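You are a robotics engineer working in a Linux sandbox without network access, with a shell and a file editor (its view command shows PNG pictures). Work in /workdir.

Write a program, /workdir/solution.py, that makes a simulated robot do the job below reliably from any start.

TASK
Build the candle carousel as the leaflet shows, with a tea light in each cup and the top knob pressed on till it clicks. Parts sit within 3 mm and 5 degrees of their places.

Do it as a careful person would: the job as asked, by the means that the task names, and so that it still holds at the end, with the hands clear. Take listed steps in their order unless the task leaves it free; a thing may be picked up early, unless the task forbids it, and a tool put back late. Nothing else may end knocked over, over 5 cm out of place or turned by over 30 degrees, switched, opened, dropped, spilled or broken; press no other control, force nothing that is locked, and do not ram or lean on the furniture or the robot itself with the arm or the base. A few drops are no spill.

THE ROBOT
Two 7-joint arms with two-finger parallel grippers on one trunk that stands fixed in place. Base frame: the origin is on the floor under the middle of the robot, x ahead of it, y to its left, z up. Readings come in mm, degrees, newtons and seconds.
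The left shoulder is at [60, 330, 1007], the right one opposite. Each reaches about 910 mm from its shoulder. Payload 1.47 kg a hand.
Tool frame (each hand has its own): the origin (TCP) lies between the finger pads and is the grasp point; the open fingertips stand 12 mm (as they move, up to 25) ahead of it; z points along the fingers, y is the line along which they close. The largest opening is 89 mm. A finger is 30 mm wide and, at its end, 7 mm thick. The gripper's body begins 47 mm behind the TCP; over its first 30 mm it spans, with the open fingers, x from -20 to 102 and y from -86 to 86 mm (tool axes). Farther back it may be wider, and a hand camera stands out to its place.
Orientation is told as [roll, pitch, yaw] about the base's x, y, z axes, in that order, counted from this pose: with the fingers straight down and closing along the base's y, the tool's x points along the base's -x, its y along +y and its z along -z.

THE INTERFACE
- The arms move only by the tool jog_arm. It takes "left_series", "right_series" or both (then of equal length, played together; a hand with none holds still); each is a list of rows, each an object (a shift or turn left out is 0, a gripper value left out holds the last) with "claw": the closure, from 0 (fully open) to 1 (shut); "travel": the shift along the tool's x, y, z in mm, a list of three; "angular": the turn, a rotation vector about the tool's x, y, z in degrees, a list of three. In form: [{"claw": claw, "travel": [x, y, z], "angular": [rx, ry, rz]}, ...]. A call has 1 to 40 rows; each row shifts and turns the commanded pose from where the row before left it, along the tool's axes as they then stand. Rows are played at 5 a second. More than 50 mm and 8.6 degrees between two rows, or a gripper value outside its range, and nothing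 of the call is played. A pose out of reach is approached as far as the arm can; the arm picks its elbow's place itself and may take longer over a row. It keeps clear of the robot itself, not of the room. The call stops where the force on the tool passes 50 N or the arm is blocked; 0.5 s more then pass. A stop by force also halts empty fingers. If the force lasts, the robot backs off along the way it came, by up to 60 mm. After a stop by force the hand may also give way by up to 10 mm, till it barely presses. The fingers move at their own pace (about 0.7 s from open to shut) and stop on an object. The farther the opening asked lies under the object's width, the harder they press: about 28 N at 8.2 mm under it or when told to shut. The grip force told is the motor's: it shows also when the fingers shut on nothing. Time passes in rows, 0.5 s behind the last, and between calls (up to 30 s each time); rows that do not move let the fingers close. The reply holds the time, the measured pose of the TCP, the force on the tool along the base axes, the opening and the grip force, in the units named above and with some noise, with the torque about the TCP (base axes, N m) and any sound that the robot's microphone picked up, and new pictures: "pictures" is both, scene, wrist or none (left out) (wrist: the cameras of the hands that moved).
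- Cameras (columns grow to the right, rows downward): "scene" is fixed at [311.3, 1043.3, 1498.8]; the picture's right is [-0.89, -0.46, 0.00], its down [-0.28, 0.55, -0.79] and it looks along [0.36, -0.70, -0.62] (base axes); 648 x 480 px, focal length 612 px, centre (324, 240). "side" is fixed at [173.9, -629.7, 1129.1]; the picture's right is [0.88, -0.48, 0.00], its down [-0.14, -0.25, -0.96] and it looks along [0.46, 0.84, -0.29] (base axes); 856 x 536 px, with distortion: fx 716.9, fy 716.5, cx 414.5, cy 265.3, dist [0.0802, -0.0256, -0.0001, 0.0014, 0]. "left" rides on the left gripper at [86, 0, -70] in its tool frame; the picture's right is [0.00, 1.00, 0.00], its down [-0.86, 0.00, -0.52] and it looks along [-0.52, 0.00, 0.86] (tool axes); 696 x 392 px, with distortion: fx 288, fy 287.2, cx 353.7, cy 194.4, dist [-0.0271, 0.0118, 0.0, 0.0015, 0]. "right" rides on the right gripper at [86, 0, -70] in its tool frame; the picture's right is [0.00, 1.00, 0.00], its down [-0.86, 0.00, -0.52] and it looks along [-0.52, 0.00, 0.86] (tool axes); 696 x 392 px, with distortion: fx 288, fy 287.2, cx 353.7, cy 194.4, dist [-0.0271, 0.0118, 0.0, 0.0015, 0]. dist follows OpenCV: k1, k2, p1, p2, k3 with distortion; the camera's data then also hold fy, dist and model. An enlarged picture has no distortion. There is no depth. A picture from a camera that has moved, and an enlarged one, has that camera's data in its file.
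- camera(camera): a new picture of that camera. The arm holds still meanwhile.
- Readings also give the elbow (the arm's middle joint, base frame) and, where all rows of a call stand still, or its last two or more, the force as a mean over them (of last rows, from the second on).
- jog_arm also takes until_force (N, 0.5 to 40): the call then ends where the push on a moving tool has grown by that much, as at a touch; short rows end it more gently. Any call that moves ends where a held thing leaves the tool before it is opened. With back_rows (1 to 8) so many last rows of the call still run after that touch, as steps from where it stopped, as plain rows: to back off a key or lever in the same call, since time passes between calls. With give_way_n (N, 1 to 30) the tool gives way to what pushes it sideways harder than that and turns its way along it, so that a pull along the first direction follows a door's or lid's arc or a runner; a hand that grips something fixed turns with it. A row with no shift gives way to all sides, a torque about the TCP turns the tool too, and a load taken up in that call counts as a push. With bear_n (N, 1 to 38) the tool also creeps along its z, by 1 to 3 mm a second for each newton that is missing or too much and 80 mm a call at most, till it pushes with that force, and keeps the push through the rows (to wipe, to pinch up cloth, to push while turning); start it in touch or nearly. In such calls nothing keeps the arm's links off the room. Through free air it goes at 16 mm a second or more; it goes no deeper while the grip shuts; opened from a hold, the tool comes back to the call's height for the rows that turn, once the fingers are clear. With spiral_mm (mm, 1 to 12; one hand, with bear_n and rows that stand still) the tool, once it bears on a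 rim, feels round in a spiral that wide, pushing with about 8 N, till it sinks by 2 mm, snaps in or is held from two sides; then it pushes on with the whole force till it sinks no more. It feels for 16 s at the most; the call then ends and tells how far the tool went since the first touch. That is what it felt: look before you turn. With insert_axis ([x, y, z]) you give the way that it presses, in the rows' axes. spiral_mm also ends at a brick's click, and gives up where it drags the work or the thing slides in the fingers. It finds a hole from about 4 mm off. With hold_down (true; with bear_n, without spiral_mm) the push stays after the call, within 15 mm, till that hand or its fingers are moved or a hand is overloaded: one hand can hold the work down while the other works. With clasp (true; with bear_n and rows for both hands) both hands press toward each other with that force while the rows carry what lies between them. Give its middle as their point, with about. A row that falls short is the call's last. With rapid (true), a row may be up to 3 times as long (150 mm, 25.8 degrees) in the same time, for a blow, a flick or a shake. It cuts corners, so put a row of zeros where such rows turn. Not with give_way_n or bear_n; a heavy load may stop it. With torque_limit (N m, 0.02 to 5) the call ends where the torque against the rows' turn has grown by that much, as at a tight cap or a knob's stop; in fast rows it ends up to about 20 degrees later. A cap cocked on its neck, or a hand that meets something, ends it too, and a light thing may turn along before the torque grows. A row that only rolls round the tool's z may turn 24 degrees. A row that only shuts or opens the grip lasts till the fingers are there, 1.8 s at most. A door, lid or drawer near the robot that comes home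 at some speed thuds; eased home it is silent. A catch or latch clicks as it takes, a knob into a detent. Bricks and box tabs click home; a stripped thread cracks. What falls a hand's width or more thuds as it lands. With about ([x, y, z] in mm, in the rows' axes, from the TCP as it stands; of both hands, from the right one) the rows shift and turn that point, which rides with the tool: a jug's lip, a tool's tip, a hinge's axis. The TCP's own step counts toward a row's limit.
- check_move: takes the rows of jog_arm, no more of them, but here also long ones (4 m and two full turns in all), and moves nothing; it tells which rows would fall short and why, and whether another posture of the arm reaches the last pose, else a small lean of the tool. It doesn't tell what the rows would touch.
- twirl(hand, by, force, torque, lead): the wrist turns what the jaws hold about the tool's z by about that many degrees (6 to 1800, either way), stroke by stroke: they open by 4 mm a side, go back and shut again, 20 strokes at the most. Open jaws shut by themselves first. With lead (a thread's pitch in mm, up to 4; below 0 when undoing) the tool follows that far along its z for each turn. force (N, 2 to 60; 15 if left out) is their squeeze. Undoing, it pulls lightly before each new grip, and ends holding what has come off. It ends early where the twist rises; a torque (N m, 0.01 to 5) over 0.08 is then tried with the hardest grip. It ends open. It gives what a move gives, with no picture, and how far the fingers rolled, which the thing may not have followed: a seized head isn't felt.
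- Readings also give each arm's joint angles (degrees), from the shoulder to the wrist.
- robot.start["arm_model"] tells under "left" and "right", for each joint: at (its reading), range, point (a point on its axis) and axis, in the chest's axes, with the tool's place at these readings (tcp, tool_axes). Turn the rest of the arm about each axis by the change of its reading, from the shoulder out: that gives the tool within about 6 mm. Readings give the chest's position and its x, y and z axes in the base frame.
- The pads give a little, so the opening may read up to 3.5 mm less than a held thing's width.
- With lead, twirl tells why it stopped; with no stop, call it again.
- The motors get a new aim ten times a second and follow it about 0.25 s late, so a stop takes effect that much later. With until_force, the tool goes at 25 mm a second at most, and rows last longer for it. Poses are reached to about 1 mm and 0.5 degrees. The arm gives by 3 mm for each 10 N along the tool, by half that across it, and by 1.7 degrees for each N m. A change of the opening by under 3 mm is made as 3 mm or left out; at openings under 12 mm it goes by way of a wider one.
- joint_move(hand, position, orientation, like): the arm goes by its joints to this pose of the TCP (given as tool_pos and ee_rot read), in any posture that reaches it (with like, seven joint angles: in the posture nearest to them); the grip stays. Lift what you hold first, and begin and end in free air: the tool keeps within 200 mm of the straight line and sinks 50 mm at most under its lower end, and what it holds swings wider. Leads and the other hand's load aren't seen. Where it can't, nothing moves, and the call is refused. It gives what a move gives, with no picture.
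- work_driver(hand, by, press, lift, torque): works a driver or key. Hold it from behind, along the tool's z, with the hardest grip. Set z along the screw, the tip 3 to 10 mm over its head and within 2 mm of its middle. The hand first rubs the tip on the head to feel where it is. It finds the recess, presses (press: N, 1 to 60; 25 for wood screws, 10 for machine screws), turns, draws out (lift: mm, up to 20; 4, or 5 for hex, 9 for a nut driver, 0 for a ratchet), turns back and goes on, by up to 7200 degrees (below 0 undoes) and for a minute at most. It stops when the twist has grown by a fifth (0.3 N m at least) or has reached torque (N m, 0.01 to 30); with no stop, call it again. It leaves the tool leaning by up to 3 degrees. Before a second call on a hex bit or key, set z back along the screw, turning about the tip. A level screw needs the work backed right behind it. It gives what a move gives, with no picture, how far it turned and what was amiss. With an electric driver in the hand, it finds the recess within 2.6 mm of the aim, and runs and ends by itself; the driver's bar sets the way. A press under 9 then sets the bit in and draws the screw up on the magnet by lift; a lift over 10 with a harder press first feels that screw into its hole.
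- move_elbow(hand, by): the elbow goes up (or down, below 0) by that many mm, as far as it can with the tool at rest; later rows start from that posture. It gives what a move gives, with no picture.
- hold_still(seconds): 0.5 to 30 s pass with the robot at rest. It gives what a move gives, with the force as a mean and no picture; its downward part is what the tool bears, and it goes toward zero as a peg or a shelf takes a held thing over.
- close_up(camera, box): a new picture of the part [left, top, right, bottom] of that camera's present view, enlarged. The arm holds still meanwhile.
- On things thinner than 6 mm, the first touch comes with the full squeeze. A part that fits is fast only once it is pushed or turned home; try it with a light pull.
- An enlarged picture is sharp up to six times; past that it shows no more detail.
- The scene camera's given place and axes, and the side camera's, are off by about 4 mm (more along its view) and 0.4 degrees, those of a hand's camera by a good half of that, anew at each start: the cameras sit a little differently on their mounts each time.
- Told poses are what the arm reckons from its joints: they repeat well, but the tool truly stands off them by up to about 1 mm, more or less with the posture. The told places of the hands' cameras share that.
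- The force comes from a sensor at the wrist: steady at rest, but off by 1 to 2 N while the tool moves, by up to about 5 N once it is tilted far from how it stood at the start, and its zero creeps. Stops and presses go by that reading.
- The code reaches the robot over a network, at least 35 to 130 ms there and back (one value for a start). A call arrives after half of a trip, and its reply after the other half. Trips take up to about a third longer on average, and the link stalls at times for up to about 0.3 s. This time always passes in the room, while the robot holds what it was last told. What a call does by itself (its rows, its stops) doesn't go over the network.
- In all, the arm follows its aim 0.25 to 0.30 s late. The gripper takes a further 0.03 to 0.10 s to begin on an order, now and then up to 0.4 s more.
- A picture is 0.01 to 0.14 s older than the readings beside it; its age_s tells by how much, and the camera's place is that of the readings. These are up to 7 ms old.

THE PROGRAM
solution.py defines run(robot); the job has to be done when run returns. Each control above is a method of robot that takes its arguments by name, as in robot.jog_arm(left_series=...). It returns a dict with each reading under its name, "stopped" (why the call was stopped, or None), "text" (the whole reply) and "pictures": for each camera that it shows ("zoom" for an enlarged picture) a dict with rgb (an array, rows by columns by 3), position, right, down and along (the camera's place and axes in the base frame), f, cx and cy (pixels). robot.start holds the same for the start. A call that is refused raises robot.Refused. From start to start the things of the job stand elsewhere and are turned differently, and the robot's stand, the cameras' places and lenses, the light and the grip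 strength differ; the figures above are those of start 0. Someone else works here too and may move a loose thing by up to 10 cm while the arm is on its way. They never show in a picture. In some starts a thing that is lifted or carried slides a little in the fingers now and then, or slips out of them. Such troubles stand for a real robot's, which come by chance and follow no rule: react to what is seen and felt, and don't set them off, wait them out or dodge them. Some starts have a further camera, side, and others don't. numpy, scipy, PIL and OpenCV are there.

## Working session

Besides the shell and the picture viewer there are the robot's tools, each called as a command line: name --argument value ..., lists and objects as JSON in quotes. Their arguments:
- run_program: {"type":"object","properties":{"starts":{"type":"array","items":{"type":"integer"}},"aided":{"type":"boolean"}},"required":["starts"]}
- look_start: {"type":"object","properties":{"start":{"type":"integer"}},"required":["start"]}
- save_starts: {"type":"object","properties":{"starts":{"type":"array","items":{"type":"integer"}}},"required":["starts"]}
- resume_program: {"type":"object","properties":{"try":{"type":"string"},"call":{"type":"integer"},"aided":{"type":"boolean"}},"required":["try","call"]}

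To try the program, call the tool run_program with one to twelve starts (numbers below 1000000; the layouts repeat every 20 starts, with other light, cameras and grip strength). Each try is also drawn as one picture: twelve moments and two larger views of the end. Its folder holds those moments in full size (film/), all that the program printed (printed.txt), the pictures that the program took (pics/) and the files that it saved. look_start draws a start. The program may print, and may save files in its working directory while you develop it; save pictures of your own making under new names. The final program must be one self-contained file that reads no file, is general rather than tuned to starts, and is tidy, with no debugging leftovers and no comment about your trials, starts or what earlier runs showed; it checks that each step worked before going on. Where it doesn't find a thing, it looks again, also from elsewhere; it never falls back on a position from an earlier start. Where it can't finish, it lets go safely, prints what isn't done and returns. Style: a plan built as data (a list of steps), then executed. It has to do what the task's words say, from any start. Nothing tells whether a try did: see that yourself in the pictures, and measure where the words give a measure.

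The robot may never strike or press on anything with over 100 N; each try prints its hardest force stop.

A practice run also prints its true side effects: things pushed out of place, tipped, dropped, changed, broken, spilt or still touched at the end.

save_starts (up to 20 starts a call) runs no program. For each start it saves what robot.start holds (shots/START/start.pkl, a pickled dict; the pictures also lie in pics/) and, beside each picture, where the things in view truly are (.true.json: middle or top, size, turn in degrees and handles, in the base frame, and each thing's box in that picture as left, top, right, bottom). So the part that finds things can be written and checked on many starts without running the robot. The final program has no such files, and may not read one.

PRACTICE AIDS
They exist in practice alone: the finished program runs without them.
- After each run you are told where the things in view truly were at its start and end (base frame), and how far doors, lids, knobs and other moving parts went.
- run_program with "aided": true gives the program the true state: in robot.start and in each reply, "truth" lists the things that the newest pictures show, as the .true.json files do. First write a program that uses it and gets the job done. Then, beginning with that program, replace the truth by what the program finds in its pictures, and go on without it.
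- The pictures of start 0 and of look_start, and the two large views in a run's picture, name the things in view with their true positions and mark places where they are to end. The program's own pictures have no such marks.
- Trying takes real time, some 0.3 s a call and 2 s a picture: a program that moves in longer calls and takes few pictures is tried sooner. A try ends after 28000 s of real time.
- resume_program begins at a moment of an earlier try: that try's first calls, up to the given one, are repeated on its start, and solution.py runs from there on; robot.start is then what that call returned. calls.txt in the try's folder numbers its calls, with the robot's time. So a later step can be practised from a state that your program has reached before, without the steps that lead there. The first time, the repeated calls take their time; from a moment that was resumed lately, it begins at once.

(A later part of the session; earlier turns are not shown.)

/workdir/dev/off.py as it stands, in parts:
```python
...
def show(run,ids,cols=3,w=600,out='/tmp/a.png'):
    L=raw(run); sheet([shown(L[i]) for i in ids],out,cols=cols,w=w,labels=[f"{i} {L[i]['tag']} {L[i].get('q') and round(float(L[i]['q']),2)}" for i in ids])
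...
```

```bash
cd /workdir/dev && cat p5_job.py
```

```text
# ---------------------------------------------------------------------------- the job

LOOKOUTS = ((540, -50, 0), (530, -200, 20), (530, 110, 20), (470, -50, 30))
PROBES = ((0, 0), (0, 0), (1, 0), (-1, 0), (0, 1), (0, -1))


class Builder:
    """Carries out the steps of the plan. A step that is already done is passed over."""

    def __init__(self, robot):
        self.robot, self.scene, self.arm = robot, Scene(), Arm(robot)
        self.reach, self.eye = self.arm.reach, Eye(robot, self.arm, self.scene)
        self.lookouts = [np.r_[self.reach.shoulder + offset, 0, 31, 0] for offset in LOOKOUTS]
        self.taken_from = None

    @property
    def held(self):
        return next((thing for thing in self.scene if thing.host is self.arm), None)

    def space(self, width, without=(), load=None):
        things = [t for t in self.scene if t is not self.held and t not in without]
        return Space(self.reach, things, width, load)

    def seat_space(self, seat):
        """The room for the hand as it lets go at this seat."""
        kind, without = seat.kind, [seat.host] + self.scene.loose(seat.kind)
        return self.space(kind.width + kind.let_go, without + [seat.host.host] * (kind is not LIGHT))

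    def travel(self, goal):
        space = self.space(self.arm.width, load=self.held)
        if space.clearance(self.arm.stance) < 1:
            self.arm.move(shifted(self.arm.stance, up=30), stride=6)
        for stance, room in space.route(self.arm.stance, goal):
            self.arm.move(stance, stride=max(8.0, 1.85 * room))

    def best_stance(self, kind, pose, grip, space, rise):
        """The roomiest stance that holds a part of this kind upright at this pose, and its ease."""
        bearing = self.reach.bearing(pose[:3, 3])
        if kind.period:
            turns = wrap(yaw_of(pose) + np.arange(0, 360, kind.period) - bearing)
        else:
            turns = np.arange(-160, 161, 4)
        best_ease, best = -np.inf, None
        for turn in sorted(turns, key=abs):
            cost = 0 if kind.period else abs(turn) / 80
            if best_ease >= Space.ROOMY - cost:
                break
            stance = self.reach.stance_of(upright(pose, bearing + turn) @ inverse(grip))
            ease = space.ease([shifted(stance, up=up) for up in np.linspace(0, rise, 3)]) - cost
            if ease > best_ease:
                best_ease, best = ease, stance
        return best_ease, best

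    def next_seat(self, kind):
        """Far seats come first; the fan is kept in balance by filling opposite slots in turn."""
        seats = self.scene.free_seats(kind)
        if kind is BLADE:
            numbers = [seat.number for seat in seats]
            seats = [seat for seat in seats if (seat.number + 3) % 6 not in numbers] or seats
        return max(seats, key=lambda seat: norm(seat.pose[:3, 3] - self.reach.shoulder))

    def choose(self, seat):
        """The part to take for this seat, and the hand's tilt that leaves room at both ends."""
        kind, options = seat.kind, []
        for rank, tilt in enumerate(kind.tilts):
            grip = grip_for(kind, tilt)
            placing = self.best_stance(kind, seat.pose, grip, self.seat_space(seat), kind.depth + 20)[0]
            for part in self.scene.loose(kind):
                space = self.space(kind.width + kind.gape, [part])
                ease = min(placing, self.best_stance(kind, part.pose, grip, space, kind.hover)[0])
                cost = 0.4 * rank + norm(part.position - seat.pose[:3, 3]) / 100
                if ease >= 1:
                    options.append((min(ease, 8) - cost, part, tilt))
        if not options:
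            raise Setback(f"no {kind.name} is found that the hand has room to take")
        return max(options, key=lambda option: option[0])[1:]

    def pick(self, part, tilt):
        kind, arm = part.kind, self.arm
        grip, opening = grip_for(kind, tilt), min(kind.width + kind.gape, FULL_OPENING)
        for _ in range(3):
            expected = part.position
            stance = self.best_stance(kind, part.pose, grip, self.space(opening, [part]), kind.hover)[1]
            self.travel(shifted(stance, up=kind.hover))
            arm.grip(opening)
            if not self.eye.sees(part):
                raise Setback(f"the {kind.name} is no longer where it was")
            if norm(part.position - expected) < 6:
                break
        part.put(kind.facing(part.pose, stance[3]))
        stance, expected = self.reach.stance_of(upright(part.pose) @ inverse(grip)), part.position
        arm.move(shifted(stance, up=kind.top - kind.pad_low + 8), stride=14)
        taken = (not arm.lower(stance[2], force=8, stride=5)
                 and self.eye.sees(part) and norm(part.position - expected) < 4)
        if taken:
            arm.grip(kind.width - 9)
        if not taken or not self.grips(kind):
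            arm.grip(opening)
            arm.move(shifted(arm.stance, up=kind.hover), stride=8)
            raise Setback(f"the {kind.name} is not between the fingers")
        self.taken_from = part.pose
        part.hand_to(arm)
        part.place[1, 3] = 0
        arm.move(shifted(arm.stance, up=16), stride=4)
        arm.move(shifted(arm.stance, up=29), stride=14)
        self.eye.measure(part)

    def grips(self, kind):
        return abs(self.arm.width - kind.width) < 3.5

    def approach(self, part, pose, space):
        """Brings the part near this pose, to a stance from where both can be seen."""
        stance = self.best_stance(part.kind, pose, part.place, space, part.kind.depth + 20)[1]
        (ahead, aside, up), space = part.kind.peek, self.space(self.arm.width, load=part)
        peeks = [shifted(stance, share * ahead, share * side * aside, up, tilt)
                 for share in (1, 0.5, 0) for tilt in (0, 6, 12) for side in (1, -1)]
        self.travel(max(peeks, key=lambda peek: min(space.ease([peek]), 5)))
        if not self.eye.sees(part):
            raise Setback(f"the {part.kind.name} is not seen in the hand")

    def seating_stance(self, part, pose, space, fall):
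        """The stance that brings the part to this pose, upright if there is room for that."""
        kind, options = part.kind, []
        yaw = yaw_of(kind.facing(pose, yaw_of(part.pose)))
        for lean, turn in itertools.product((0, -2, 2, -4, 4), (0,) if kind.period else (0, -6, 6)):
            target = frame(*apply(pose, kind.tip), yaw + turn, lean) @ frame(*-kind.tip)
            stance = self.reach.stance_of(target @ inverse(part.place))
            ease = space.ease([shifted(stance, up=up) for up in (fall, 15, 30)])
            if ease >= 1:
                options.append((min(ease, 2.5) - abs(lean) / 3 - abs(turn) / 30, stance))
        return max(options, key=lambda option: option[0])[1] if options else None

    def insert(self, part, pose, space, rim, probe):
        """Lowers the part to this pose and tells if it went in; if not, lifts it off again.

        Where the pads would meet the rim round it, the part is left to fall the last bit."""
        kind, arm = part.kind, self.arm
        fall = max(0, rim + 0.3 - pad_height(kind, part.place))
        stance = self.seating_stance(part, pose, space, fall)
        if stance is None:
            return False
        entry = shifted(stance, *probe, up=kind.depth + 3)
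        arm.move(shifted(entry, up=7), stride=10)
        arm.move(entry, stride=4)
        for force in (5, 10):
            arm.lower(stance[2] + (fall or -force - 4), force, stride=1.5)
            if arm.height - stance[2] < fall + 1.5:
                return True
        if arm.height - stance[2] < kind.depth / 2:
            return True
        arm.move(shifted(entry, up=7), stride=4)
        return False

    def let_go(self, part):
        kind, arm = part.kind, self.arm
        arm.grip(min(kind.width + kind.let_go, FULL_OPENING))
        part.hand_to(None)
        arm.move(shifted(arm.stance, up=max(kind.top - kind.pad_low + 12, 30)), stride=10)

    def place(self, part, seat):
        """Seats the held part, feeling round for the way in. Tells if it is out of the hand."""
        kind = part.kind
        for probe in PROBES:
            self.approach(part, seat.pose, self.seat_space(seat))
            if not self.eye.sees(seat.host):
                raise Setback(f"the {seat.host.kind.name} is not seen")
            if self.insert(part, seat.pose, self.seat_space(seat), kind.rim, probe):
                self.let_go(part)
                seat.take(part)
                self.eye.measure(seat.host)
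                if self.eye.sees(part, tilt=2):
                    self.scene.settle(part)
                    if part.seat:
                        return
                raise Setback(f"the {kind.name} does not sit well")
        self.put_back(part)
        raise Setback(f"the {kind.name} does not go into its seat")

    def put_back(self, part):
        """Returns the held part to where it came from."""
        pose, space = self.taken_from, self.space(part.kind.width + part.kind.let_go)
        for probe in PROBES:
            self.approach(part, pose, space)
            if self.insert(part, pose, space, 0, probe):
                return self.let_go(part)

    def prepare(self, step):
        """Takes the right arm out of the way and the left one over the table."""
        park = self.reach.shoulder * [1, -1, 1] + [340, -320, 43]
        self.robot.joint_move(hand="right", position=park.tolist(), orientation=[0, 0, -45],
                              like=self.robot.start["right_joint angles"])
        self.arm.unfold(self.lookouts[0])
        self.arm.grip(FULL_OPENING)
        self.eye.calibrate()

    def survey(self, step):
        """Looks over the mat, from further places too while a part is missing."""
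        if self.held and self.grips(self.held.kind):
            return
        if self.held:
            self.scene.forget(self.held)
        for lookout in self.lookouts:
            self.travel(lookout)
            self.arm.grip(FULL_OPENING)
            self.eye.survey()
            if all(len(self.scene.of(kind)) == kind.count for kind in LEAFLET):
                break

    def fit(self, step):
        if len(self.scene.seated(step.kind)) >= step.number:
            return
        seat = self.next_seat(step.kind)
        if not self.held:
            self.pick(*self.choose(seat))
        self.place(self.held, seat)

    def press(self, step):
        """Pushes the knob down with the shut fingertips, harder and harder, till it clicks."""
        knob, arm = self.scene.seated(KNOB)[0], self.arm
        if arm.clicked:
            return
        grip = frame(z=-KNOB.top - fingertip(0))
        stance = self.best_stance(KNOB, knob.pose, grip, self.space(0, [knob]), 20)[1]
        self.travel(shifted(stance, up=20))
        arm.grip(0)
        arm.move(shifted(stance, up=6), stride=6)
        for force in (15, 28, 40):
            if not arm.clicked:
                arm.lower(stance[2] - 1.4 * force, force, stride=force / 10)
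        arm.move(shifted(stance, up=30), stride=8)
        if not arm.clicked:
            raise Setback("the knob has not clicked")

    def inspect(self, step):
        self.survey(step)
        for kind in LEAFLET:
            if len(self.scene.seated(kind)) < kind.count:
                raise Setback(f"a {kind.name} is not in its seat")

    def withdraw(self, step=None):
        if self.held:
            self.put_back(self.held)
        self.travel(shifted(self.lookouts[0], ahead=-60, up=40))


@dataclass(frozen=True)
class Step:
    action: str
    kind: Kind = None
    number: int = 1

    def __str__(self):
        return f"{self.action} {self.kind.name} {self.number}" if self.kind else self.action


PLAN = [Step("prepare"),
        Step("survey"),
        *(Step("fit", kind, n + 1) for kind in LEAFLET for n in range(kind.count)),
        Step("press", KNOB),
        Step("inspect"),
        Step("withdraw")]
MOST_SETBACKS = 5


def run(robot):
    """Works through the plan. After a setback it looks over the mat again and goes on."""
    builder, setbacks, index = Builder(robot), Counter(), 0
    while index < len(PLAN):
        step = PLAN[index]
        try:
            getattr(builder, step.action)(step)
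            index += 1
        except (Setback, robot.Refused) as setback:
            print(f"{step}: {setback}")
            setbacks[step] += 1
            if setbacks[step] > MOST_SETBACKS:
                print("Not done:", ", ".join(str(step) for step in PLAN[index:]))
                with suppress(Setback, robot.Refused):
                    builder.withdraw()
                return
            index = min(index, PLAN.index(Step("survey")))
    print("The carousel is built, and its knob has clicked.")
```

```bash
cd /workdir/dev && cat harness.py off.py summ.py build.sh; ls; ls ../runs | tail -30
```

```text
# ============================================================ development harness (not part of the final program)
import pickle, time, sys, traceback
np.set_printoptions(precision=1, suppress=True, linewidth=200)
LOG, OUT, STATE = [], open('out.txt', 'w'), {'clock': 0, 'truth': None, 'pic': None, 'reply': None}
_print = print
def log(*a):
    _print(f"[{STATE['clock']:6.1f} #{STATE.get('n', 0)}]", *a, file=OUT, flush=True)
def print(*a):
    log("PRINT", *a); _print(f"[{STATE['clock']:.0f}]", *a)
CENTRE = {"post": ("carousel post", [0, 0, 83.5]), "tree": ("wooden tree", [0, 0, 22.5]), "cup": ("candle cup", [0, 0, 6.5]),
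          "tea light": ("tea light", [0, 0, 8]), "hub": ("fan hub", [0, 0, 7]), "blade": ("fan blade", [38, 0, 4]), "knob": ("knob", [0, 0, 11]), "base": ("base", [0, 0, -9])}

class Spy:
    def __init__(s, robot): s.robot, s.start, s.Refused = robot, robot.start, robot.Refused
    def __getattr__(s, name):
        def call(**k):
            r = getattr(s.robot, name)(**k)
            STATE['n'] = STATE.get('n', 0) + 1
            STATE['clock'] = r.get('clock', STATE['clock'])
            if r.get('pictures'): STATE['pic'], STATE['truth'] = next(iter(r['pictures'].values())), r.get('truth')
            if name == 'jog_arm': STATE['reply'] = r
            if r.get('heard'): log('      HEARD', r['heard'])
            if r.get('stopped') and 'as much as was asked' not in r['stopped']: log('      STOPPED', r['stopped'])
            return r
        return call

def wrapm(cls, name):
    def deco(f):
        old = getattr(cls, name)
        setattr(cls, name, lambda self, *a, **k: f(old, self, *a, **k))
    return deco

def snapshot(eye):
    ix = {id(t): i for i, t in enumerate(eye.scene)}
    return [(t.kind.name, t.place.copy(), "hand" if t.host is eye.arm else ix.get(id(t.host)), t.seat and t.seat.number) for t in eye.scene]

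def record(eye, tag, **k):
    pic = dict(STATE['pic']); pic['rgb'] = cv2.imencode('.jpg', pic['rgb'][:, :, ::-1], [cv2.IMWRITE_JPEG_QUALITY, 95, cv2.IMWRITE_JPEG_SAMPLING_FACTOR, cv2.IMWRITE_JPEG_SAMPLING_FACTOR_444])[1]
    LOG.append(dict(tag=tag, pic=pic, hand=eye.arm.pose, mount=eye.mount, width=eye.arm.width, truth=STATE['truth'], clock=STATE['clock'], n=STATE['n'], things=snapshot(eye), **k))

@wrapm(Eye, 'view')
def _(old, eye, points=None):
    v = old(eye, points)
    if points is None: record(eye, ('whole',))
    return v

@wrapm(Eye, 'calibrate')
def _(old, eye):
    m = eye.mount; old(eye); record(eye, ('fingers',)); log('mount shift', (eye.mount - m)[:3, 3], 'told', m[:3, 3])

@wrapm(Eye, 'measure')
def _(old, eye, thing, *a, **k):
    f = sys._getframe(2); names = []
    while f and len(names) < 8: names.append(f.f_code.co_name); f = f.f_back
    who = next((n for n in names if n in ('pick', 'approach', 'place', 'search', 'check', 'survey', 'find_base', 'press', 'turn_up', 'set_down', 'regrip')), '?')
    eye.arm.settle(); before = thing.pose; q = old(eye, thing, *a, **k); T = thing.pose
    U = upright(eye.arm.pose)[:3, :3]
    d = np.r_[(T[:3, 3] - before[:3, 3]) @ U, Rotation.from_matrix(T[:3, :3] @ before[:3, :3].T).as_rotvec(degrees=True) @ U]
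    extra = ''
    if thing.seat: off = inverse(thing.seat.pose) @ T; extra = f' seat-off {off[:3, 3]} lean {lean_of(off):.1f} yaw {yaw_of(off):.1f}'
    name, c = CENTRE.get(thing.kind.name, ('zzz', 0))
    tr = [t for t in STATE['truth'] or [] if name in t['name']]
    if tr:
        t = min(tr, key=lambda t: norm(apply(T, c) - t['centre']))
        if norm(apply(T, c) - t['centre']) < 30: extra += f" truth-mine {(t['centre'] - apply(T, c)) @ U} tilt {t['tilt']}"
    log(f"    see#{len(LOG)} {who} {thing.kind.name}{' held' if thing.host is eye.arm else ''} q={q if q is None else round(float(q), 2)} at {T[:3, 3]} lean {lean_of(T):.1f} d {d}{extra}")
    record(eye, (who, thing.kind.name), before=before, after=T, q=q, index=next((i for i, t in enumerate(eye.scene) if t is thing), None), held=thing.host is eye.arm)
    return q

@wrapm(Arm, 'lower')
def _(old, arm, height, force, stride):
    aim = arm.aim[:3, 3].copy(); met = old(arm, height, force, stride); r = STATE['reply']
    log(f"    lower {force} N met {met} z {arm.height:.1f} gap {arm.height - STATE.get('home', height):.1f} side {(arm.pose[:3, 3] - aim)[:2] @ upright(arm.pose)[:2, :2]} F {np.array(r['left_ft_force'])} w {arm.width}")
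    return met

@wrapm(Arm, 'grip')
def _(old, arm, width):
    old(arm, width)
    if abs(arm.width - width) > 2: log(f"    grip {width:.1f} -> {arm.width} F {STATE['reply']['left_gripper_force']}")

@wrapm(Space, 'route')
def _(old, space, a, b):
    t = time.process_time(); legs = old(space, a, b)
    log('    route to', b, np.array([r for _, r in legs]), f'{time.process_time() - t:.1f}s'); return legs

@wrapm(Builder, 'pick')
def _(old, b, part, *a):
    log('PICK', part.kind.name, part.position, a if np.ndim(a[0]) == 0 else ''); STATE.pop('home', None); return old(b, part, *a)

@wrapm(Builder, 'seating_stance')
def _(old, b, part, *a):
    stance = old(b, part, *a)
    if stance is not None: STATE['home'] = stance[2]
    log('  INSERT', part.kind.name, stance if stance is not None else '[no room]', 'pad', round(pad_height(part.kind, part.place), 1)); return stance

@wrapm(Builder, 'insert')
def _(old, b, part, *a):
    ok = old(b, part, *a); STATE.pop('home', None)
    log('  INSERTED' if ok else '  JAMMED', part.kind.name); return ok

_run = run
def run(robot):
    try:
        _run(Spy(robot))
    except Exception:
        log(traceback.format_exc()); raise
    finally:
        log('END cpu', round(time.process_time()))
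        pickle.dump(LOG, open('log.pkl', 'wb'))
import os; os.environ['OMP_NUM_THREADS']='1'; os.environ['OPENBLAS_NUM_THREADS']='1'
from final import *; from logs import *; import time, sys
cv2.setNumThreads(1); np.set_printoptions(precision=2, suppress=True, linewidth=170)
K={k.name:k for k in (BASE,POST,TREE,CUP,LIGHT,HUB,BLADE,KNOB)}
OFF=pickle.load(open('/workdir/dev/off.pkl','rb'))
def camera_frame(picture):
    camera = frame(*picture["position"]); camera[:3, :3] = Rotation.from_matrix(np.c_[picture["right"], picture["down"], picture["along"]]).as_matrix(); return camera
def poses_of(e):
    T = e['things']
    def pose(i):
        name, place, host, seat = T[i]
        return place if host is None else (e['hand'] if host == 'hand' else pose(host)) @ place
    return [pose(i) for i in range(len(T))]
def view_of(e,off=None):
    p=pic(e)
    if off is None: return View(p,e['hand']@e['mount'])
    C=camera_frame(p); C[:3,3]-=e['hand'][:3,:3]@off
    if 'dist' in p:
        A=np.array([[p['f'],0,p['cx']-.5],[0,p['fy'],p['cy']-.5],[0,0,1]]); B=A.copy(); B[1,1]=B[0,0]
        p['rgb']=cv2.undistort(p['rgb'],A,np.array(p['dist']),None,B)
    return View(p,C)
def others_of(e,i,P=None):
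    P=P or poses_of(e)
    return [([Solid(corners_of(p)) for p in fingers(e['width'])],e['hand'])]+[(K[t[0]].body,P[k]) for k,t in enumerate(e['things']) if k!=i and t[0] in K]
def draw(view, solids, pose, others=(), s=2, im=None, crop=False, gamma=1):
    if im is None: im = cv2.resize((view.rgb**gamma*255).astype(np.uint8), None, fx=s, fy=s, interpolation=cv2.INTER_CUBIC)
    P, N, _ = view.outline(solids, pose, others)
    if not len(P): return im
    U = view.project(P); sup = view.support(view.edges,U[:,None], N[:,None])
    for u, q in zip((U + .5) * s - .5, sup):
        cv2.circle(im, tuple(np.round(u * 16).astype(int)), 12, (0, 0, 255) if q > .4 else (255, 0, 255), -1, cv2.LINE_AA, 4)
    if crop:
        lo = np.maximum((U.min(0) - 15) * s, 0).astype(int); hi = ((U.max(0) + 15) * s).astype(int)
        im = im[lo[1]:hi[1], lo[0]:hi[0]]
    return im
def shown(e):
    v=view_of(e)
    if 'after' not in e: return (v.rgb*255).astype(np.uint8)
    k=K[e['tag'][1]]
    return draw(v,k.body+k.marks+(k.peg if e['held'] else ()),e['after'],others_of(e,e['index']))
def show(run,ids,cols=3,w=600,out='/tmp/a.png'):
    L=raw(run); sheet([shown(L[i]) for i in ids],out,cols=cols,w=w,labels=[f"{i} {L[i]['tag']} {L[i].get('q') and round(float(L[i]['q']),2)}" for i in ids])
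class Dummy:
    start=pickle.load(open('/workdir/shots/0/start.pkl','rb'))
def builder_of(e):
    b=Builder(Dummy()); b.arm.pose=b.arm.aim=e['hand'].copy(); b.arm.width=e['width']
    b.scene[:]=[Thing(K[t[0]],t[1]) for t in e['things']]
    for t,(n,p,h,s) in zip(b.scene,e['things']):
        t.host=b.arm if h=='hand' else None if h is None else b.scene[h]
        if s is not None: t.seat=Seat(t.kind,t.host,s)
    return b
import sys,re,glob,collections,numpy as np
S=collections.defaultdict(list); P=collections.defaultdict(list); Q=collections.defaultdict(list)
for f in sorted(sum([glob.glob(f'/workdir/runs/{a}*/out.txt') for a in sys.argv[1:]],[])):
    r=f.split('/')[-2]
    for l in open(f):
        m=re.search(r'INSERT (.*?) \[',l)
        if m: kind=m.group(1); cur=[]; S[kind].append(cur)
        m=re.search(r'lower (\d+) N met (\w+) z \S+ gap (\S+)',l)
        if m and 'cur' in dir() and cur is not None: cur.append(float(m.group(3)))
        if 'JAMMED' in l: cur.append('J'); cur=None
        if 'INSERTED' in l: cur=None
        m=re.search(r'see#\d+ (\w+) (.*?) q=(\S+)',l)
        if m and m.group(3)!='None' and m.group(1)!='search': Q[m.group(1),m.group(2)].append(float(m.group(3)))
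        m=re.search(r'see#\d+ place (.*?) q=.*seat-off \[(.*?)\] lean (\S+) yaw (\S+)',l)
        if m: P[m.group(1)].append([*map(float,m.group(2).split()),float(m.group(3)),float(m.group(4))])
        if 'PRINT' in l or 'STOPPED' in l or 'thud' in l or 'Traceback' in l: print(r,l.strip()[:150])
np.set_printoptions(precision=1,suppress=True)
for k,v in S.items():
    first=[c[0] for c in v if c]
    print(k,len(v),'jams',sum('J' in c for c in v),'second',sum(len(c)>1 for c in v),'gap',np.percentile([c[-1] for c in v if c and 'J' not in c],[0,50,100]),[c for c in v if len(c)>1][:14])
for k,v in P.items():
    v=np.array(v); print('placed',k,len(v),'med',np.median(v,0),'max',np.abs(v).max(0), 'norm max',round(np.linalg.norm(v[:,:3],axis=1).max(),1))
print('; '.join(f"{k[0]} {k[1]} {np.min(v):.2f}/{np.percentile(v,10):.2f}" for k,v in sorted(Q.items())))
#!/bin/bash
# build.sh [dev]
cd /workdir/dev; cat p1_kit.py p2_hand.py p3_sight.py p4_eye.py p5_job.py > final.py 2>/dev/null
if [ "$1" = dev ]; then cat final.py harness.py > ../solution.py; elif [ "$1" = final ]; then cp final.py ../solution.py; fi
build.sh
coll.py
core.py
eye_truth.py
fake.py
final.py
harness.py
job.py
kin.py
lib0.py
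logs.py
models0.py
mont.py
off.pkl
off.py
old
p1_kit.py
p2_hand.py
p3_sight.py
p4_eye.py
p5_job.py
sight0.py
summ.py
t1.py
t10.py
t11.py
t12.py
t13.py
t14.py
t15.py
t2.py
t3.py
t4.py
t5.py
t6.py
t7.py
t8.py
t9.py
tune.py
vis.py
014_start14
014_start15
014_start16
014_start17
014_start18
014_start19
014_start8
014_start9
015_start20
015_start21
016_start20
016_start22
017_start20
017_start21
017_start22
017_start23
017_start24
017_start25
018_start22
018_start26
018_start27
018_start28
018_start29
018_start30
018_start31
018_start32
018_start33
018_start34
018_start35
018_start36
```

```bash
cd /workdir/runs && grep -n "" 018_start34/out.txt | sed -n 1,110p | cut -c1-190
```

```text
1:[   7.7 #5] mount shift [-3.7  0.  -1.5] told [86.2 -0.3 70.8]
2:[   7.7 #5]     route to [ 599.9  279.8 1006.9    0.    31.     0. ] [14.] 0.0s
3:[  11.1 #11]     see#2 find_base base q=0.78 at [719.  249.5 749.9] lean 0.1 d [-0.1  0.  -0.   0.1 -0.   0. ]
4:[  11.1 #12]     see#3 search post q=0.52 at [790.2  93.  744.8] lean 0.2 d [-1.4  1.5 -1.  -0.1  0.1  0. ]
5:[  11.1 #13]     see#4 search post q=0.38 at [813.5  66.2 746. ] lean 0.1 d [-0.1  0.6  0.2 -0.1  0.   0. ]
6:[  11.1 #14]     see#5 search tree q=0.74 at [788.7 -47.8 743.1] lean 0.2 d [-0.9  0.6 -0.7 -0.1  0.2  0. ]
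7:[  11.1 #15]     see#6 search tree q=0.72 at [789.   16.3 743.4] lean 0.1 d [-0.7  0.8 -0.4 -0.   0.1  0. ]
8:[  11.1 #16]     see#7 search cup q=0.6 at [698.5 -50.3 731.9] lean 0.1 d [ 0.8  0.1  0.2 -0.1  0.1  0. ]
9:[  11.1 #17]     see#8 search cup q=0.59 at [698.7  24.6 732. ] lean 0.1 d [ 1.1 -0.9  0.2 -0.   0.   0. ]
10:[  11.1 #18]     see#9 search cup q=0.61 at [699.   99.5 731.7] lean 0.1 d [ 1.4 -0.1 -0.  -0.   0.   0. ]
11:[  11.1 #19]     see#10 search cup q=0.64 at [ 698.2 -124.7  732.4] lean 0.1 d [ 0.5 -0.2  0.6 -0.1  0.1  0. ]
12:[  11.1 #20]     see#11 search tea light q=0.62 at [608.5 -50.9 732.1] lean 0.3 d [ 0.8 -0.5  0.4 -0.3  0.1  0. ]
13:[  11.1 #21]     see#12 search tea light q=0.63 at [ 608.3 -126.4  731.8] lean 0.3 d [ 0.6  0.   0.1 -0.3  0.1  0. ]
14:[  11.1 #22]     see#13 search tea light q=0.58 at [608.8  24.2 732.2] lean 0.3 d [ 1.1  0.6  0.4 -0.3  0.1  0. ]
15:[  11.1 #23]     see#14 search tea light q=0.57 at [609.   99.7 732.8] lean 0.2 d [ 1.4  0.1  1.  -0.2  0.1  0. ]
16:[  11.1 #24]     see#15 search tea light q=0.05 at [831.6  -0.4 731.8] lean 0.0 d [0. 0. 0. 0. 0. 0.]
17:[  11.1 #25]     see#16 search hub q=0.7 at [690.7 604.8 743.9] lean 0.4 d [ 1.1 -0.8  0.1  0.3  0.3 -0.3]
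18:[  11.1 #26]     see#17 search blade q=0.74 at [575.8 463.9 745.5] lean 2.4 d [ 0.2  2.4 -0.3 -0.   2.4 -1.1]
19:[  11.1 #27]     see#18 search blade q=0.7 at [575.5 395.7 745.6] lean 1.4 d [-0.1  2.2 -0.2  0.5  1.3 -1.2]
20:[  11.1 #28]     see#19 search blade q=0.63 at [705.8 395.3 744.7] lean 3.2 d [ 2.1  1.7 -1.1 -0.1  3.2 -0.5]
21:[  11.1 #29]     see#20 search blade q=0.66 at [705.8 463.2 745.5] lean 3.2 d [ 2.2  1.6 -0.3  0.4  3.2 -0.5]
22:[  11.1 #30]     see#21 search blade q=0.64 at [576.  531.8 745.9] lean 2.6 d [ 0.4  2.3  0.1 -0.7  2.5 -1.1]
23:[  11.1 #31]     see#22 search blade q=0.66 at [706.7 532.5 743.9] lean 3.3 d [ 1.1  2.9 -1.8  0.2  3.3 -0.7]
24:[  11.1 #32]     see#23 search knob q=0.84 at [581.5 249.9 732.3] lean 0.0 d [-0.2  0.4  0.5 -0.  -0.  -0. ]
25:[  11.1 #33]     see#24 search knob q=None at [725.6 605.6 731.8] lean 0.0 d [0. 0. 0. 0. 0. 0.]
26:[  11.1 #34]     see#25 search knob q=None at [657.6 615.6 731.8] lean 0.0 d [0. 0. 0. 0. 0. 0.]
27:[  11.1 #34] PICK post [790.2  93.  744.8] (26,)
28:[  11.1 #34]     route to [781.1  96.  965.9 -18.   26.    0. ] [14.] 0.1s
29:[  45.8 #38]     see#26 pick post q=0.57 at [790.9  96.4 746.5] lean 0.2 d [-0.4  3.4  1.6  0.2  0.2 -0. ]
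30:[  51.6 #40]     lower 8 N met False z 878.3 gap 0.8 side [-1.2 -0.4] F [-0.1  0.2  0.1] w 42.8
31:[  52.8 #42]     see#27 pick post q=0.63 at [791.1  96.  747.5] lean 0.3 d [ 0.3 -0.3  1.   0.   0.1 -0. ]
32:[  54.7 #43]     grip 6.0 -> 14.8 F 21.0
33:[  58.7 #47]     see#28 pick post held q=0.6 at [791.2  96.3 793.1] lean 1.3 d [ 0.1 -0.   0.5  0.   1.   0. ]
34:[  58.7 #47]     route to [704.8 251.3 902.1  -6.9  27.3  -0. ] [10.] 0.2s
35:[  63.4 #50]     see#29 approach post held q=0.64 at [718.4 249.3 771.7] lean 0.3 d [ 0.  -0.   0.1 -0.   0.  -0. ]
36:[  63.4 #51]     see#30 place base q=0.78 at [721.  250.3 750.7] lean 0.2 d [ 1.8  1.1  0.8  0.1 -0.  -0.1]
37:[  63.4 #51]   INSERT post [706.7 252.1 880.8  -6.9  27.4   0. ] pad 102.0
38:[  70.2 #54]     lower 5 N met True z 881.4 gap 0.6 side [ 0.2 -0. ] F [0.2 0.4 0.8] w 14.8
39:[  70.2 #54]   INSERTED post
40:[  74.8 #58]     see#31 place base q=0.78 at [720.2 250.5 751.1] lean 0.3 d [-0.8  0.1  0.4  0.1  0.   0. ]
41:[  74.8 #59]     see#32 place post q=0.69 at [720.  250.6 751.5] lean 0.4 d [-0.2  0.1  0.3 -0.1  0.3  0. ] seat-off [-0.2  0.1  0.3] lean 0.4 yaw 0.0
42:[  74.8 #59] PICK tree [789.   16.3 743.4] (28,)
43:[  74.8 #59]     route to [784.8  18.1 839.9 -23.3  28.    0. ] [14. 14.] 0.1s
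44:[  83.4 #64]     see#33 pick tree q=0.52 at [791.2  18.6 744.6] lean 0.2 d [ 1.2  3.   1.3  0.   0.1 -0. ]
45:[  88.0 #66]     lower 8 N met False z 776.4 gap 0.3 side [-0.2 -0.1] F [0.1 0.  0.4] w 41.7
46:[  89.1 #68]     see#34 pick tree q=0.6 at [791.7  18.3 745.1] lean 0.3 d [ 0.6 -0.1  0.4  0.   0.1 -0. ]
47:[  90.7 #69]     grip 17.0 -> 25.5 F 22.3
48:[  94.8 #73]     see#35 pick tree held q=0.58 at [791.4  18.2 789.9] lean 0.4 d [-0.1 -0.1  0.1 -0.2  0.1  0. ]
49:[  94.8 #73]     route to [714.7 175.1 804.1  14.9  28.5   0.2] [11.] 0.2s
50:[  99.2 #76]     see#36 approach tree held q=0.6 at [720.1 176.7 772.8] lean 0.2 d [ 0.  -0.  -0.1 -0.  -0.1 -0. ]
51:[  99.2 #77]     see#37 place base q=0.77 at [721.3 248.3 750.5] lean 0.2 d [ 0.5 -2.4 -0.6 -0.1  0.2 -0.1]
52:[  99.2 #77]   INSERT tree [715.6 172.9 781.7  14.7  28.4   0.2] pad 3.3
53:[ 105.5 #80]     lower 5 N met True z 782.2 gap 0.5 side [ 0.7 -0.2] F [-0.2  0.3  0.7] w 25.5
54:[ 105.5 #80]   INSERTED tree
55:[ 109.8 #84]     see#38 place base q=0.76 at [721.  248.1 750.4] lean 0.3 d [-0.3 -0.1 -0.1  0.   0.1  0.1]
56:[ 109.8 #85]     see#39 place tree q=0.59 at [720.9 174.5 750.9] lean 0.5 d [ 0.2  0.4  0.7 -0.2  0.3  0. ] seat-off [0.1 0.4 0.7] lean 0.4 yaw -0.0
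57:[ 109.8 #85] PICK tree [788.7 -47.8 743.1] (28,)
58:[ 109.8 #85]     route to [784.8 -45.8 839.6 -27.4  28.    0. ] [12.] 0.1s
59:[ 116.5 #89]     see#40 pick tree q=0.53 at [791.3 -44.9 744.6] lean 0.2 d [ 0.9  3.7  1.4  0.   0.1 -0. ]
60:[ 121.4 #91]     lower 8 N met False z 776.4 gap 0.3 side [ 0.  -0.5] F [-0.2  0.6  0.3] w 41.7
61:[ 122.5 #93]     see#41 pick tree q=0.62 at [792.1 -45.4 745.3] lean 0.3 d [ 0.9 -0.1  0.8  0.1  0.1 -0. ]
62:[ 124.7 #94]     grip 17.0 -> 25.5 F 27.8
63:[ 128.9 #98]     see#42 pick tree held q=0.58 at [792.1 -45.4 790.5] lean 0.7 d [-0.   0.1  0.1  0.4  0.3 -0. ]
64:[ 128.9 #98]     route to [716.8 325.2 803.7 -32.6  28.5  -0.6] [14. 11.] 1.2s
65:[ 137.6 #102]     see#43 approach tree held q=0.55 at [720.8 321.8 772.3] lean 0.1 d [ 0. -0. -0. -0. -0. -0.]
66:[ 137.6 #103]     see#44 place base q=0.75 at [721.9 252.1 750.4] lean 0.4 d [-1.4  3.8  0.   0.2  0.1  0.1]
67:[ 137.6 #103]   INSERT tree [717.4 329.2 782.  -32.3  28.5  -0.5] pad 3.1
68:[ 143.9 #106]     lower 5 N met True z 782.3 gap 0.3 side [-0.2 -0. ] F [0.4 0.9 1. ] w 25.5
69:[ 143.9 #106]   INSERTED tree
70:[ 148.2 #110]     see#45 place base q=0.78 at [721.4 252.2 750.4] lean 0.5 d [-0.5 -0.2 -0.   0.1  0.  -0. ]
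71:[ 148.2 #111]     see#46 place tree q=0.6 at [721.4 326.3 751.2] lean 0.5 d [-0.1  0.1  0.3 -0.2  0.1  0. ] seat-off [-0.1  0.1  0.3] lean 0.2 yaw 0.0
72:[ 148.2 #111] PICK cup [699.   99.5 731.7] (0,)
73:[ 148.2 #111]     route to [699.   99.5 806.8 -43.8   0.    0. ] [14. 14.] 0.6s
74:[ 158.4 #116]     see#47 pick cup q=0.64 at [704.6 100.5 733.1] lean 0.2 d [ 3.3  4.6  1.3 -0.   0.2 -0. ]
75:[ 161.5 #118]     lower 8 N met False z 763.1 gap -0.0 side [-0.2 -0.1] F [0.  0.2 0.2] w 60.5
76:[ 162.6 #120]     see#48 pick cup q=0.58 at [705.1 100.1 733.9] lean 0.4 d [ 0.7  0.   0.8 -0.   0.2 -0. ]
77:[ 167.6 #123] PRINT fit cup 1: the cup is not between the fingers
78:[ 167.6 #123]     route to [ 599.9  279.8 1006.9    0.    31.     0. ] [14.] 0.1s
79:[ 173.2 #128]     see#50 check base q=0.76 at [718.8 249.8 750.2] lean 0.5 d [-2.6 -2.4 -0.2  0.  -0.   0.1]
80:[ 173.2 #129]     see#51 check post q=0.62 at [719.1 249.6 750.2] lean 0.2 d [ 0.3 -0.2 -0.  -0.4  0.1  0. ] seat-off [ 0.3 -0.2 -0. ] lean 0.4 yaw 0.0
81:[ 173.2 #130]     see#52 check tree q=0.59 at [719.3 324.1 750.5] lean 0.3 d [ 0.5  0.3 -0.2 -0.3  0.1  0. ] seat-off [ 0.5  0.3 -0.2] lean 0.4 yaw 0.0
82:[ 173.2 #131]     see#53 check tree q=0.62 at [719.3 175.8 749.6] lean 0.4 d [ 0.5 -0.   0.  -0.3  0.2  0. ] seat-off [ 0.5 -0.   0. ] lean 0.4 yaw -0.0
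83:[ 173.2 #132]     see#54 check cup q=0.65 at [ 698.4 -124.2  732.6] lean 0.2 d [ 0.2  0.5  0.2 -0.1  0.1 -0. ]
84:[ 173.2 #133]     see#55 check cup q=0.59 at [698.9 100.3 732.9] lean 0.4 d [-6.2  0.3 -1.  -0.  -0.  -0. ]
85:[ 173.2 #134]     see#56 check cup q=0.61 at [698.6 -49.9 732. ] lean 0.2 d [ 0.1  0.3  0.  -0.1  0.1  0. ]
86:[ 173.2 #135]     see#57 check cup q=0.6 at [698.8  24.8 731.8] lean 0.1 d [ 0.1  0.2 -0.2 -0.1  0.   0. ]
87:[ 173.2 #136]     see#58 check tea light q=0.64 at [ 608.4 -126.3  731.7] lean 0.5 d [ 0.2  0.1 -0.1 -0.1  0.1 -0. ]
88:[ 173.2 #137]     see#59 check tea light q=0.62 at [608.6 -50.7 732.2] lean 0.5 d [ 0.1  0.2  0.1 -0.2  0.1  0. ]
89:[ 173.2 #138]     see#60 check tea light q=0.62 at [608.8  24.6 732.5] lean 0.6 d [ 0.   0.4  0.3 -0.2  0.1  0. ]
90:[ 173.2 #139]     see#61 check tea light q=0.59 at [609.  100.2 733.4] lean 0.5 d [-0.   0.5  0.6 -0.2  0.1  0. ]
91:[ 173.2 #140]     see#62 check hub q=0.71 at [690.  605.  744.1] lean 0.4 d [-0.7  0.3  0.2 -0.  -0.   0.1]
92:[ 173.2 #141]     see#63 check blade q=0.75 at [575.2 464.4 745.1] lean 2.9 d [-0.6  0.4 -0.4  0.1  0.5  0.2]
93:[ 173.2 #142]     see#64 check blade q=0.71 at [575.1 396.1 745.4] lean 2.0 d [-0.4  0.4 -0.1  0.4  0.5  0.1]
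94:[ 173.2 #143]     see#65 check blade q=0.67 at [705.6 463.9 745.2] lean 3.7 d [-0.2  0.7 -0.3  0.3  0.4  0.1]
95:[ 173.2 #144]     see#66 check blade q=0.66 at [706.2 533.1 743.6] lean 3.2 d [-0.4  0.6 -0.4 -0.3 -0.   0.1]
96:[ 173.2 #145]     see#67 check blade q=0.65 at [575.4 532.1 745.8] lean 3.3 d [-0.6  0.3 -0.1 -0.2  0.6  0.4]
97:[ 173.2 #146]     see#68 check blade q=0.64 at [705.6 395.7 744.4] lean 3.4 d [-0.2  0.4 -0.3 -0.   0.2  0.1]
98:[ 173.2 #147]     see#69 check knob q=0.84 at [581.3 250.2 732.7] lean 0.0 d [-0.2  0.3  0.4  0.   0.  -0. ]
99:[ 173.2 #147] PICK cup [698.9 100.3 732.9] (0,)
100:[ 173.2 #147]     route to [698.9 100.3 808.  -43.8   0.    0. ] [14. 14.] 0.1s
101:[ 193.1 #152]     see#70 pick cup q=0.65 at [704.5 100.3 733.4] lean 0.5 d [ 4.1  3.9  0.5 -0.   0.1  0. ]
102:[ 196.2 #154]     lower 8 N met False z 763.4 gap -0.1 side [ 0.5 -0.7] F [-0.2  0.   0.2] w 60.5
103:[ 197.3 #156]     see#71 pick cup q=0.58 at [704.8  99.8 733.9] lean 0.6 d [ 0.6 -0.2  0.5  0.   0.1 -0. ]
104:[ 202.3 #159] PRINT fit cup 1: the cup is not between the fingers
105:[ 202.3 #159]     route to [ 599.9  279.8 1006.9    0.    31.     0. ] [11.7] 0.2s
106:[ 208.1 #164]     see#73 check base q=0.78 at [719.1 249.9 750.3] lean 0.5 d [ 0.3  0.   0.1  0.  -0.1  0. ]
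107:[ 208.1 #165]     see#74 check post q=0.61 at [719.4 249.7 750.5] lean 0.2 d [ 0.4 -0.2  0.2 -0.4  0.1  0. ] seat-off [ 0.4 -0.2  0.2] lean 0.4 yaw 0.0
108:[ 208.1 #166]     see#75 check tree q=0.59 at [719.7 324.2 750.7] lean 0.3 d [ 0.7  0.3 -0.2 -0.4  0.2  0. ] seat-off [ 0.7  0.3 -0.2] lean 0.4 yaw 0.0
109:[ 208.1 #167]     see#76 check tree q=0.63 at [719.6 175.9 749.7] lean 0.3 d [ 0.5 -0.  -0.  -0.3  0.2  0. ] seat-off [ 0.5 -0.  -0. ] lean 0.4 yaw 0.0
110:[ 208.1 #168]     see#77 check cup q=0.65 at [ 698.3 -123.9  732.5] lean 0.3 d [-0.   0.3 -0.1  0.   0.  -0. ]
```

```bash
cd /workdir/runs && grep -n -B14 -A6 "PRINT" 018_start27/out.txt | head -50 | cut -c1-190; grep -n -B10 -A2 "PRINT" 018_start35/out.txt | head -16 | cut -c1-190
```

```text
80-[ 178.3 #130]     see#50 approach cup held q=0.62 at [769.6 205.5 764.7] lean 0.2 d [ 0.3  0.   0.8  0.   0.2 -0. ]
81-[ 178.3 #131]     see#51 place base q=0.74 at [725.3 249.2 743.9] lean 0.2 d [-0.9 -1.  -0.2 -0.   0.2 -0.1]
82-[ 178.3 #131]   INSERT cup [770.8 206.2 770.3  74.1  12.5  -0. ] pad 5.9
83-[ 183.5 #134]     lower 5 N met True z 771.7 gap 1.4 side [ 0.1 -0.6] F [0.  0.5 1.1] w 42.0
84-[ 183.5 #134]   INSERTED cup
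85-[ 187.0 #138]     see#52 place base q=0.77 at [725.1 249.5 744. ] lean 0.2 d [ 0.2  0.2  0.  -0.   0.2 -0.1]
86-[ 187.0 #139]     see#53 place cup q=0.75 at [770.5 204.1 740.1] lean 0.6 d [-0.1 -0.6  1.2 -0.2  0.5  0. ] seat-off [ 0.5 -0.2  1.2] lean 0.5 yaw 0.0
87-[ 187.0 #139] PICK cup [704.2  25.5 726.5] (8,)
88-[ 187.0 #139]     route to [705.5  24.1 803.1 -45.3   8.    0. ] [10.9 14. ] 0.5s
89-[ 199.3 #144]     see#54 pick cup q=0.64 at [704.7  25.4 726.4] lean 0.1 d [ 0.5  0.3 -0.1 -0.   0.1 -0. ]
90-[ 202.4 #146]     lower 8 N met False z 757.5 gap -0.5 side [-0.3 -0.1] F [0.5 0.4 0.5] w 60.1
91-[ 203.5 #148]     see#55 pick cup q=0.62 at [704.9  25.1 726.7] lean 0.2 d [ 0.3 -0.   0.2 -0.   0.2 -0. ]
92-[ 205.7 #149]     grip 33.5 -> 41.6 F 27.3
93-[ 209.7 #153]     see#56 pick cup held q=0.65 at [705.1  25.7 771. ] lean 0.6 d [-0.4  0.  -0.5  0.1  0.4 -0. ]
94:[ 209.7 #153] PRINT fit cup 2: no free way for the hand
95:[ 209.7 #153] PRINT fit cup 2: no free way for the hand
96:[ 209.7 #153] PRINT fit cup 2: no free way for the hand
97:[ 209.7 #153] PRINT fit cup 2: no free way for the hand
98:[ 209.7 #153] PRINT fit cup 2: no free way for the hand
99:[ 209.7 #153] PRINT fit cup 2: no free way for the hand
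100:[ 209.7 #153] PRINT Not done: fit cup 2, fit cup 3, fit cup 4, fit tea light 1, fit tea light 2, fit tea light 3, fit tea light 4, fit hub 1, fit blade 1, fit blade 2, fit blade 3, fit b
101-[ 209.7 #153]     route to [706.4  24.5 783.1 -25.1   8.7  -0.1] [14.] 0.3s
102-[ 242.3 #156]     see#57 approach cup held q=0.64 at [704.9  25.2 751.4] lean 0.6 d [-0.1  0.   0.1 -0.   0.3 -0. ]
103-[ 242.3 #156]   INSERT cup [706.3  24.5 758.  -25.4   9.   -0. ] pad 6.2
104-[ 247.3 #159]     lower 5 N met True z 757.5 gap -0.5 side [0.2 0. ] F [0.3 0.3 0.7] w 41.6
105-[ 247.3 #159]   INSERTED cup
106-[ 249.8 #161]     route to [ 539.9  280.  1047.     0.    31.     0. ] [14.] 0.2s
84-[ 172.3 #134]   INSERTED cup
85-[ 175.8 #138]     see#52 place base q=0.68 at [722.8 251.7 741.1] lean 0.6 d [-0.1  0.1  0.  -0.1  0.1 -0.2]
86-[ 175.8 #139]     see#53 place cup q=0.57 at [768.3 205.8 736. ] lean 0.3 d [ 0.9 -0.5  0.5 -0.2 -0.4  0. ] seat-off [ 0.8 -0.7  0.5] lean 0.4 yaw -0.0
87-[ 175.8 #139] PICK cup [702.   27.7 721.9] (8,)
88-[ 175.8 #139]     route to [703.3  26.4 798.4 -45.2   8.    0. ] [ 5.5 14. ] 0.1s
89-[ 186.2 #144]     see#54 pick cup q=0.66 at [703.1  27.3 722.5] lean 0.2 d [ 1.   0.5  0.6 -0.   0.1 -0. ]
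90-[ 189.0 #146]     lower 8 N met False z 753.4 gap -0.6 side [0. 1.] F [-0.1  0.   0.6] w 60.0
91-[ 190.1 #148]     see#55 pick cup q=0.61 at [703.3  27.1 722.8] lean 0.3 d [ 0.3  0.   0.3 -0.1  0.1  0. ]
92-[ 192.4 #149]     grip 33.5 -> 41.5 F 27.9
93-[ 196.2 #153]     see#56 pick cup held q=0.63 at [703.3  27.8 766.7] lean 0.7 d [-0.2 -0.  -0.3  0.   0.4 -0. ]
94:[ 196.2 #153] PRINT fit cup 2: no free way for the hand
95:[ 196.2 #153] PRINT fit cup 2: no free way for the hand
96:[ 196.2 #153] PRINT fit cup 2: no free way for the hand
97:[ 196.2 #153] PRINT fit cup 2: no free way for the hand
98:[ 196.2 #153] PRINT fit cup 2: no free way for the hand
99:[ 196.2 #153] PRINT fit cup 2: no free way for the hand
```

```bash
cd /workdir/dev && ./build.sh && python -c "
from off import *
show('018_start34',[9,47,48,55,70,71],cols=2,w=800)
"; ls ../runs/018_start34 ../runs/018_start34/film; cat ../runs/018_start34/printed.txt | head; sed -n 112,126p ../runs/018_start34/calls.txt | cut -c1-250
```

```text
../runs/018_start34:
calls.txt
film
film.png
log.pkl
out.txt
pics
printed.txt
solution.py

../runs/018_start34/film:
00_0s.png
01_22s.png
02_43s.png
03_70s.png
04_88s.png
05_114s.png
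06_136s.png
07_172s.png
08_202s.png
09_250s.png
10_294s.png
11_359s.png
[168] fit cup 1: the cup is not between the fingers
[202] fit cup 1: the cup is not between the fingers
[239] fit cup 1: the cup is not between the fingers
[276] fit cup 1: the cup is not between the fingers
[315] fit cup 1: the cup is not between the fingers
[356] fit cup 1: the cup is not between the fingers
[356] Not done: fit cup 1, fit cup 2, fit cup 3, fit cup 4, fit tea light 1, fit tea light 2, fit tea light 3, fit tea light 4, fit hub 1, fit blade 1, fit blade 2, fit blade 3, fit blade 4, fit blade 5, fit blade 6, fit knob 1, press knob 1, inspect, withdraw
112 153.9 s jog_arm
113 156.0 s jog_arm
114 157.2 s jog_arm
115 158.4 s hold_still
116 158.5 s close_up
117 160.2 s jog_arm
118 161.5 s jog_arm
119 162.6 s hold_still
120 162.8 s close_up
121 164.7 s jog_arm
122 165.8 s jog_arm
123 167.6 s jog_arm
124 170.8 s jog_arm
125 172.1 s jog_arm
126 173.2 s hold_still
```

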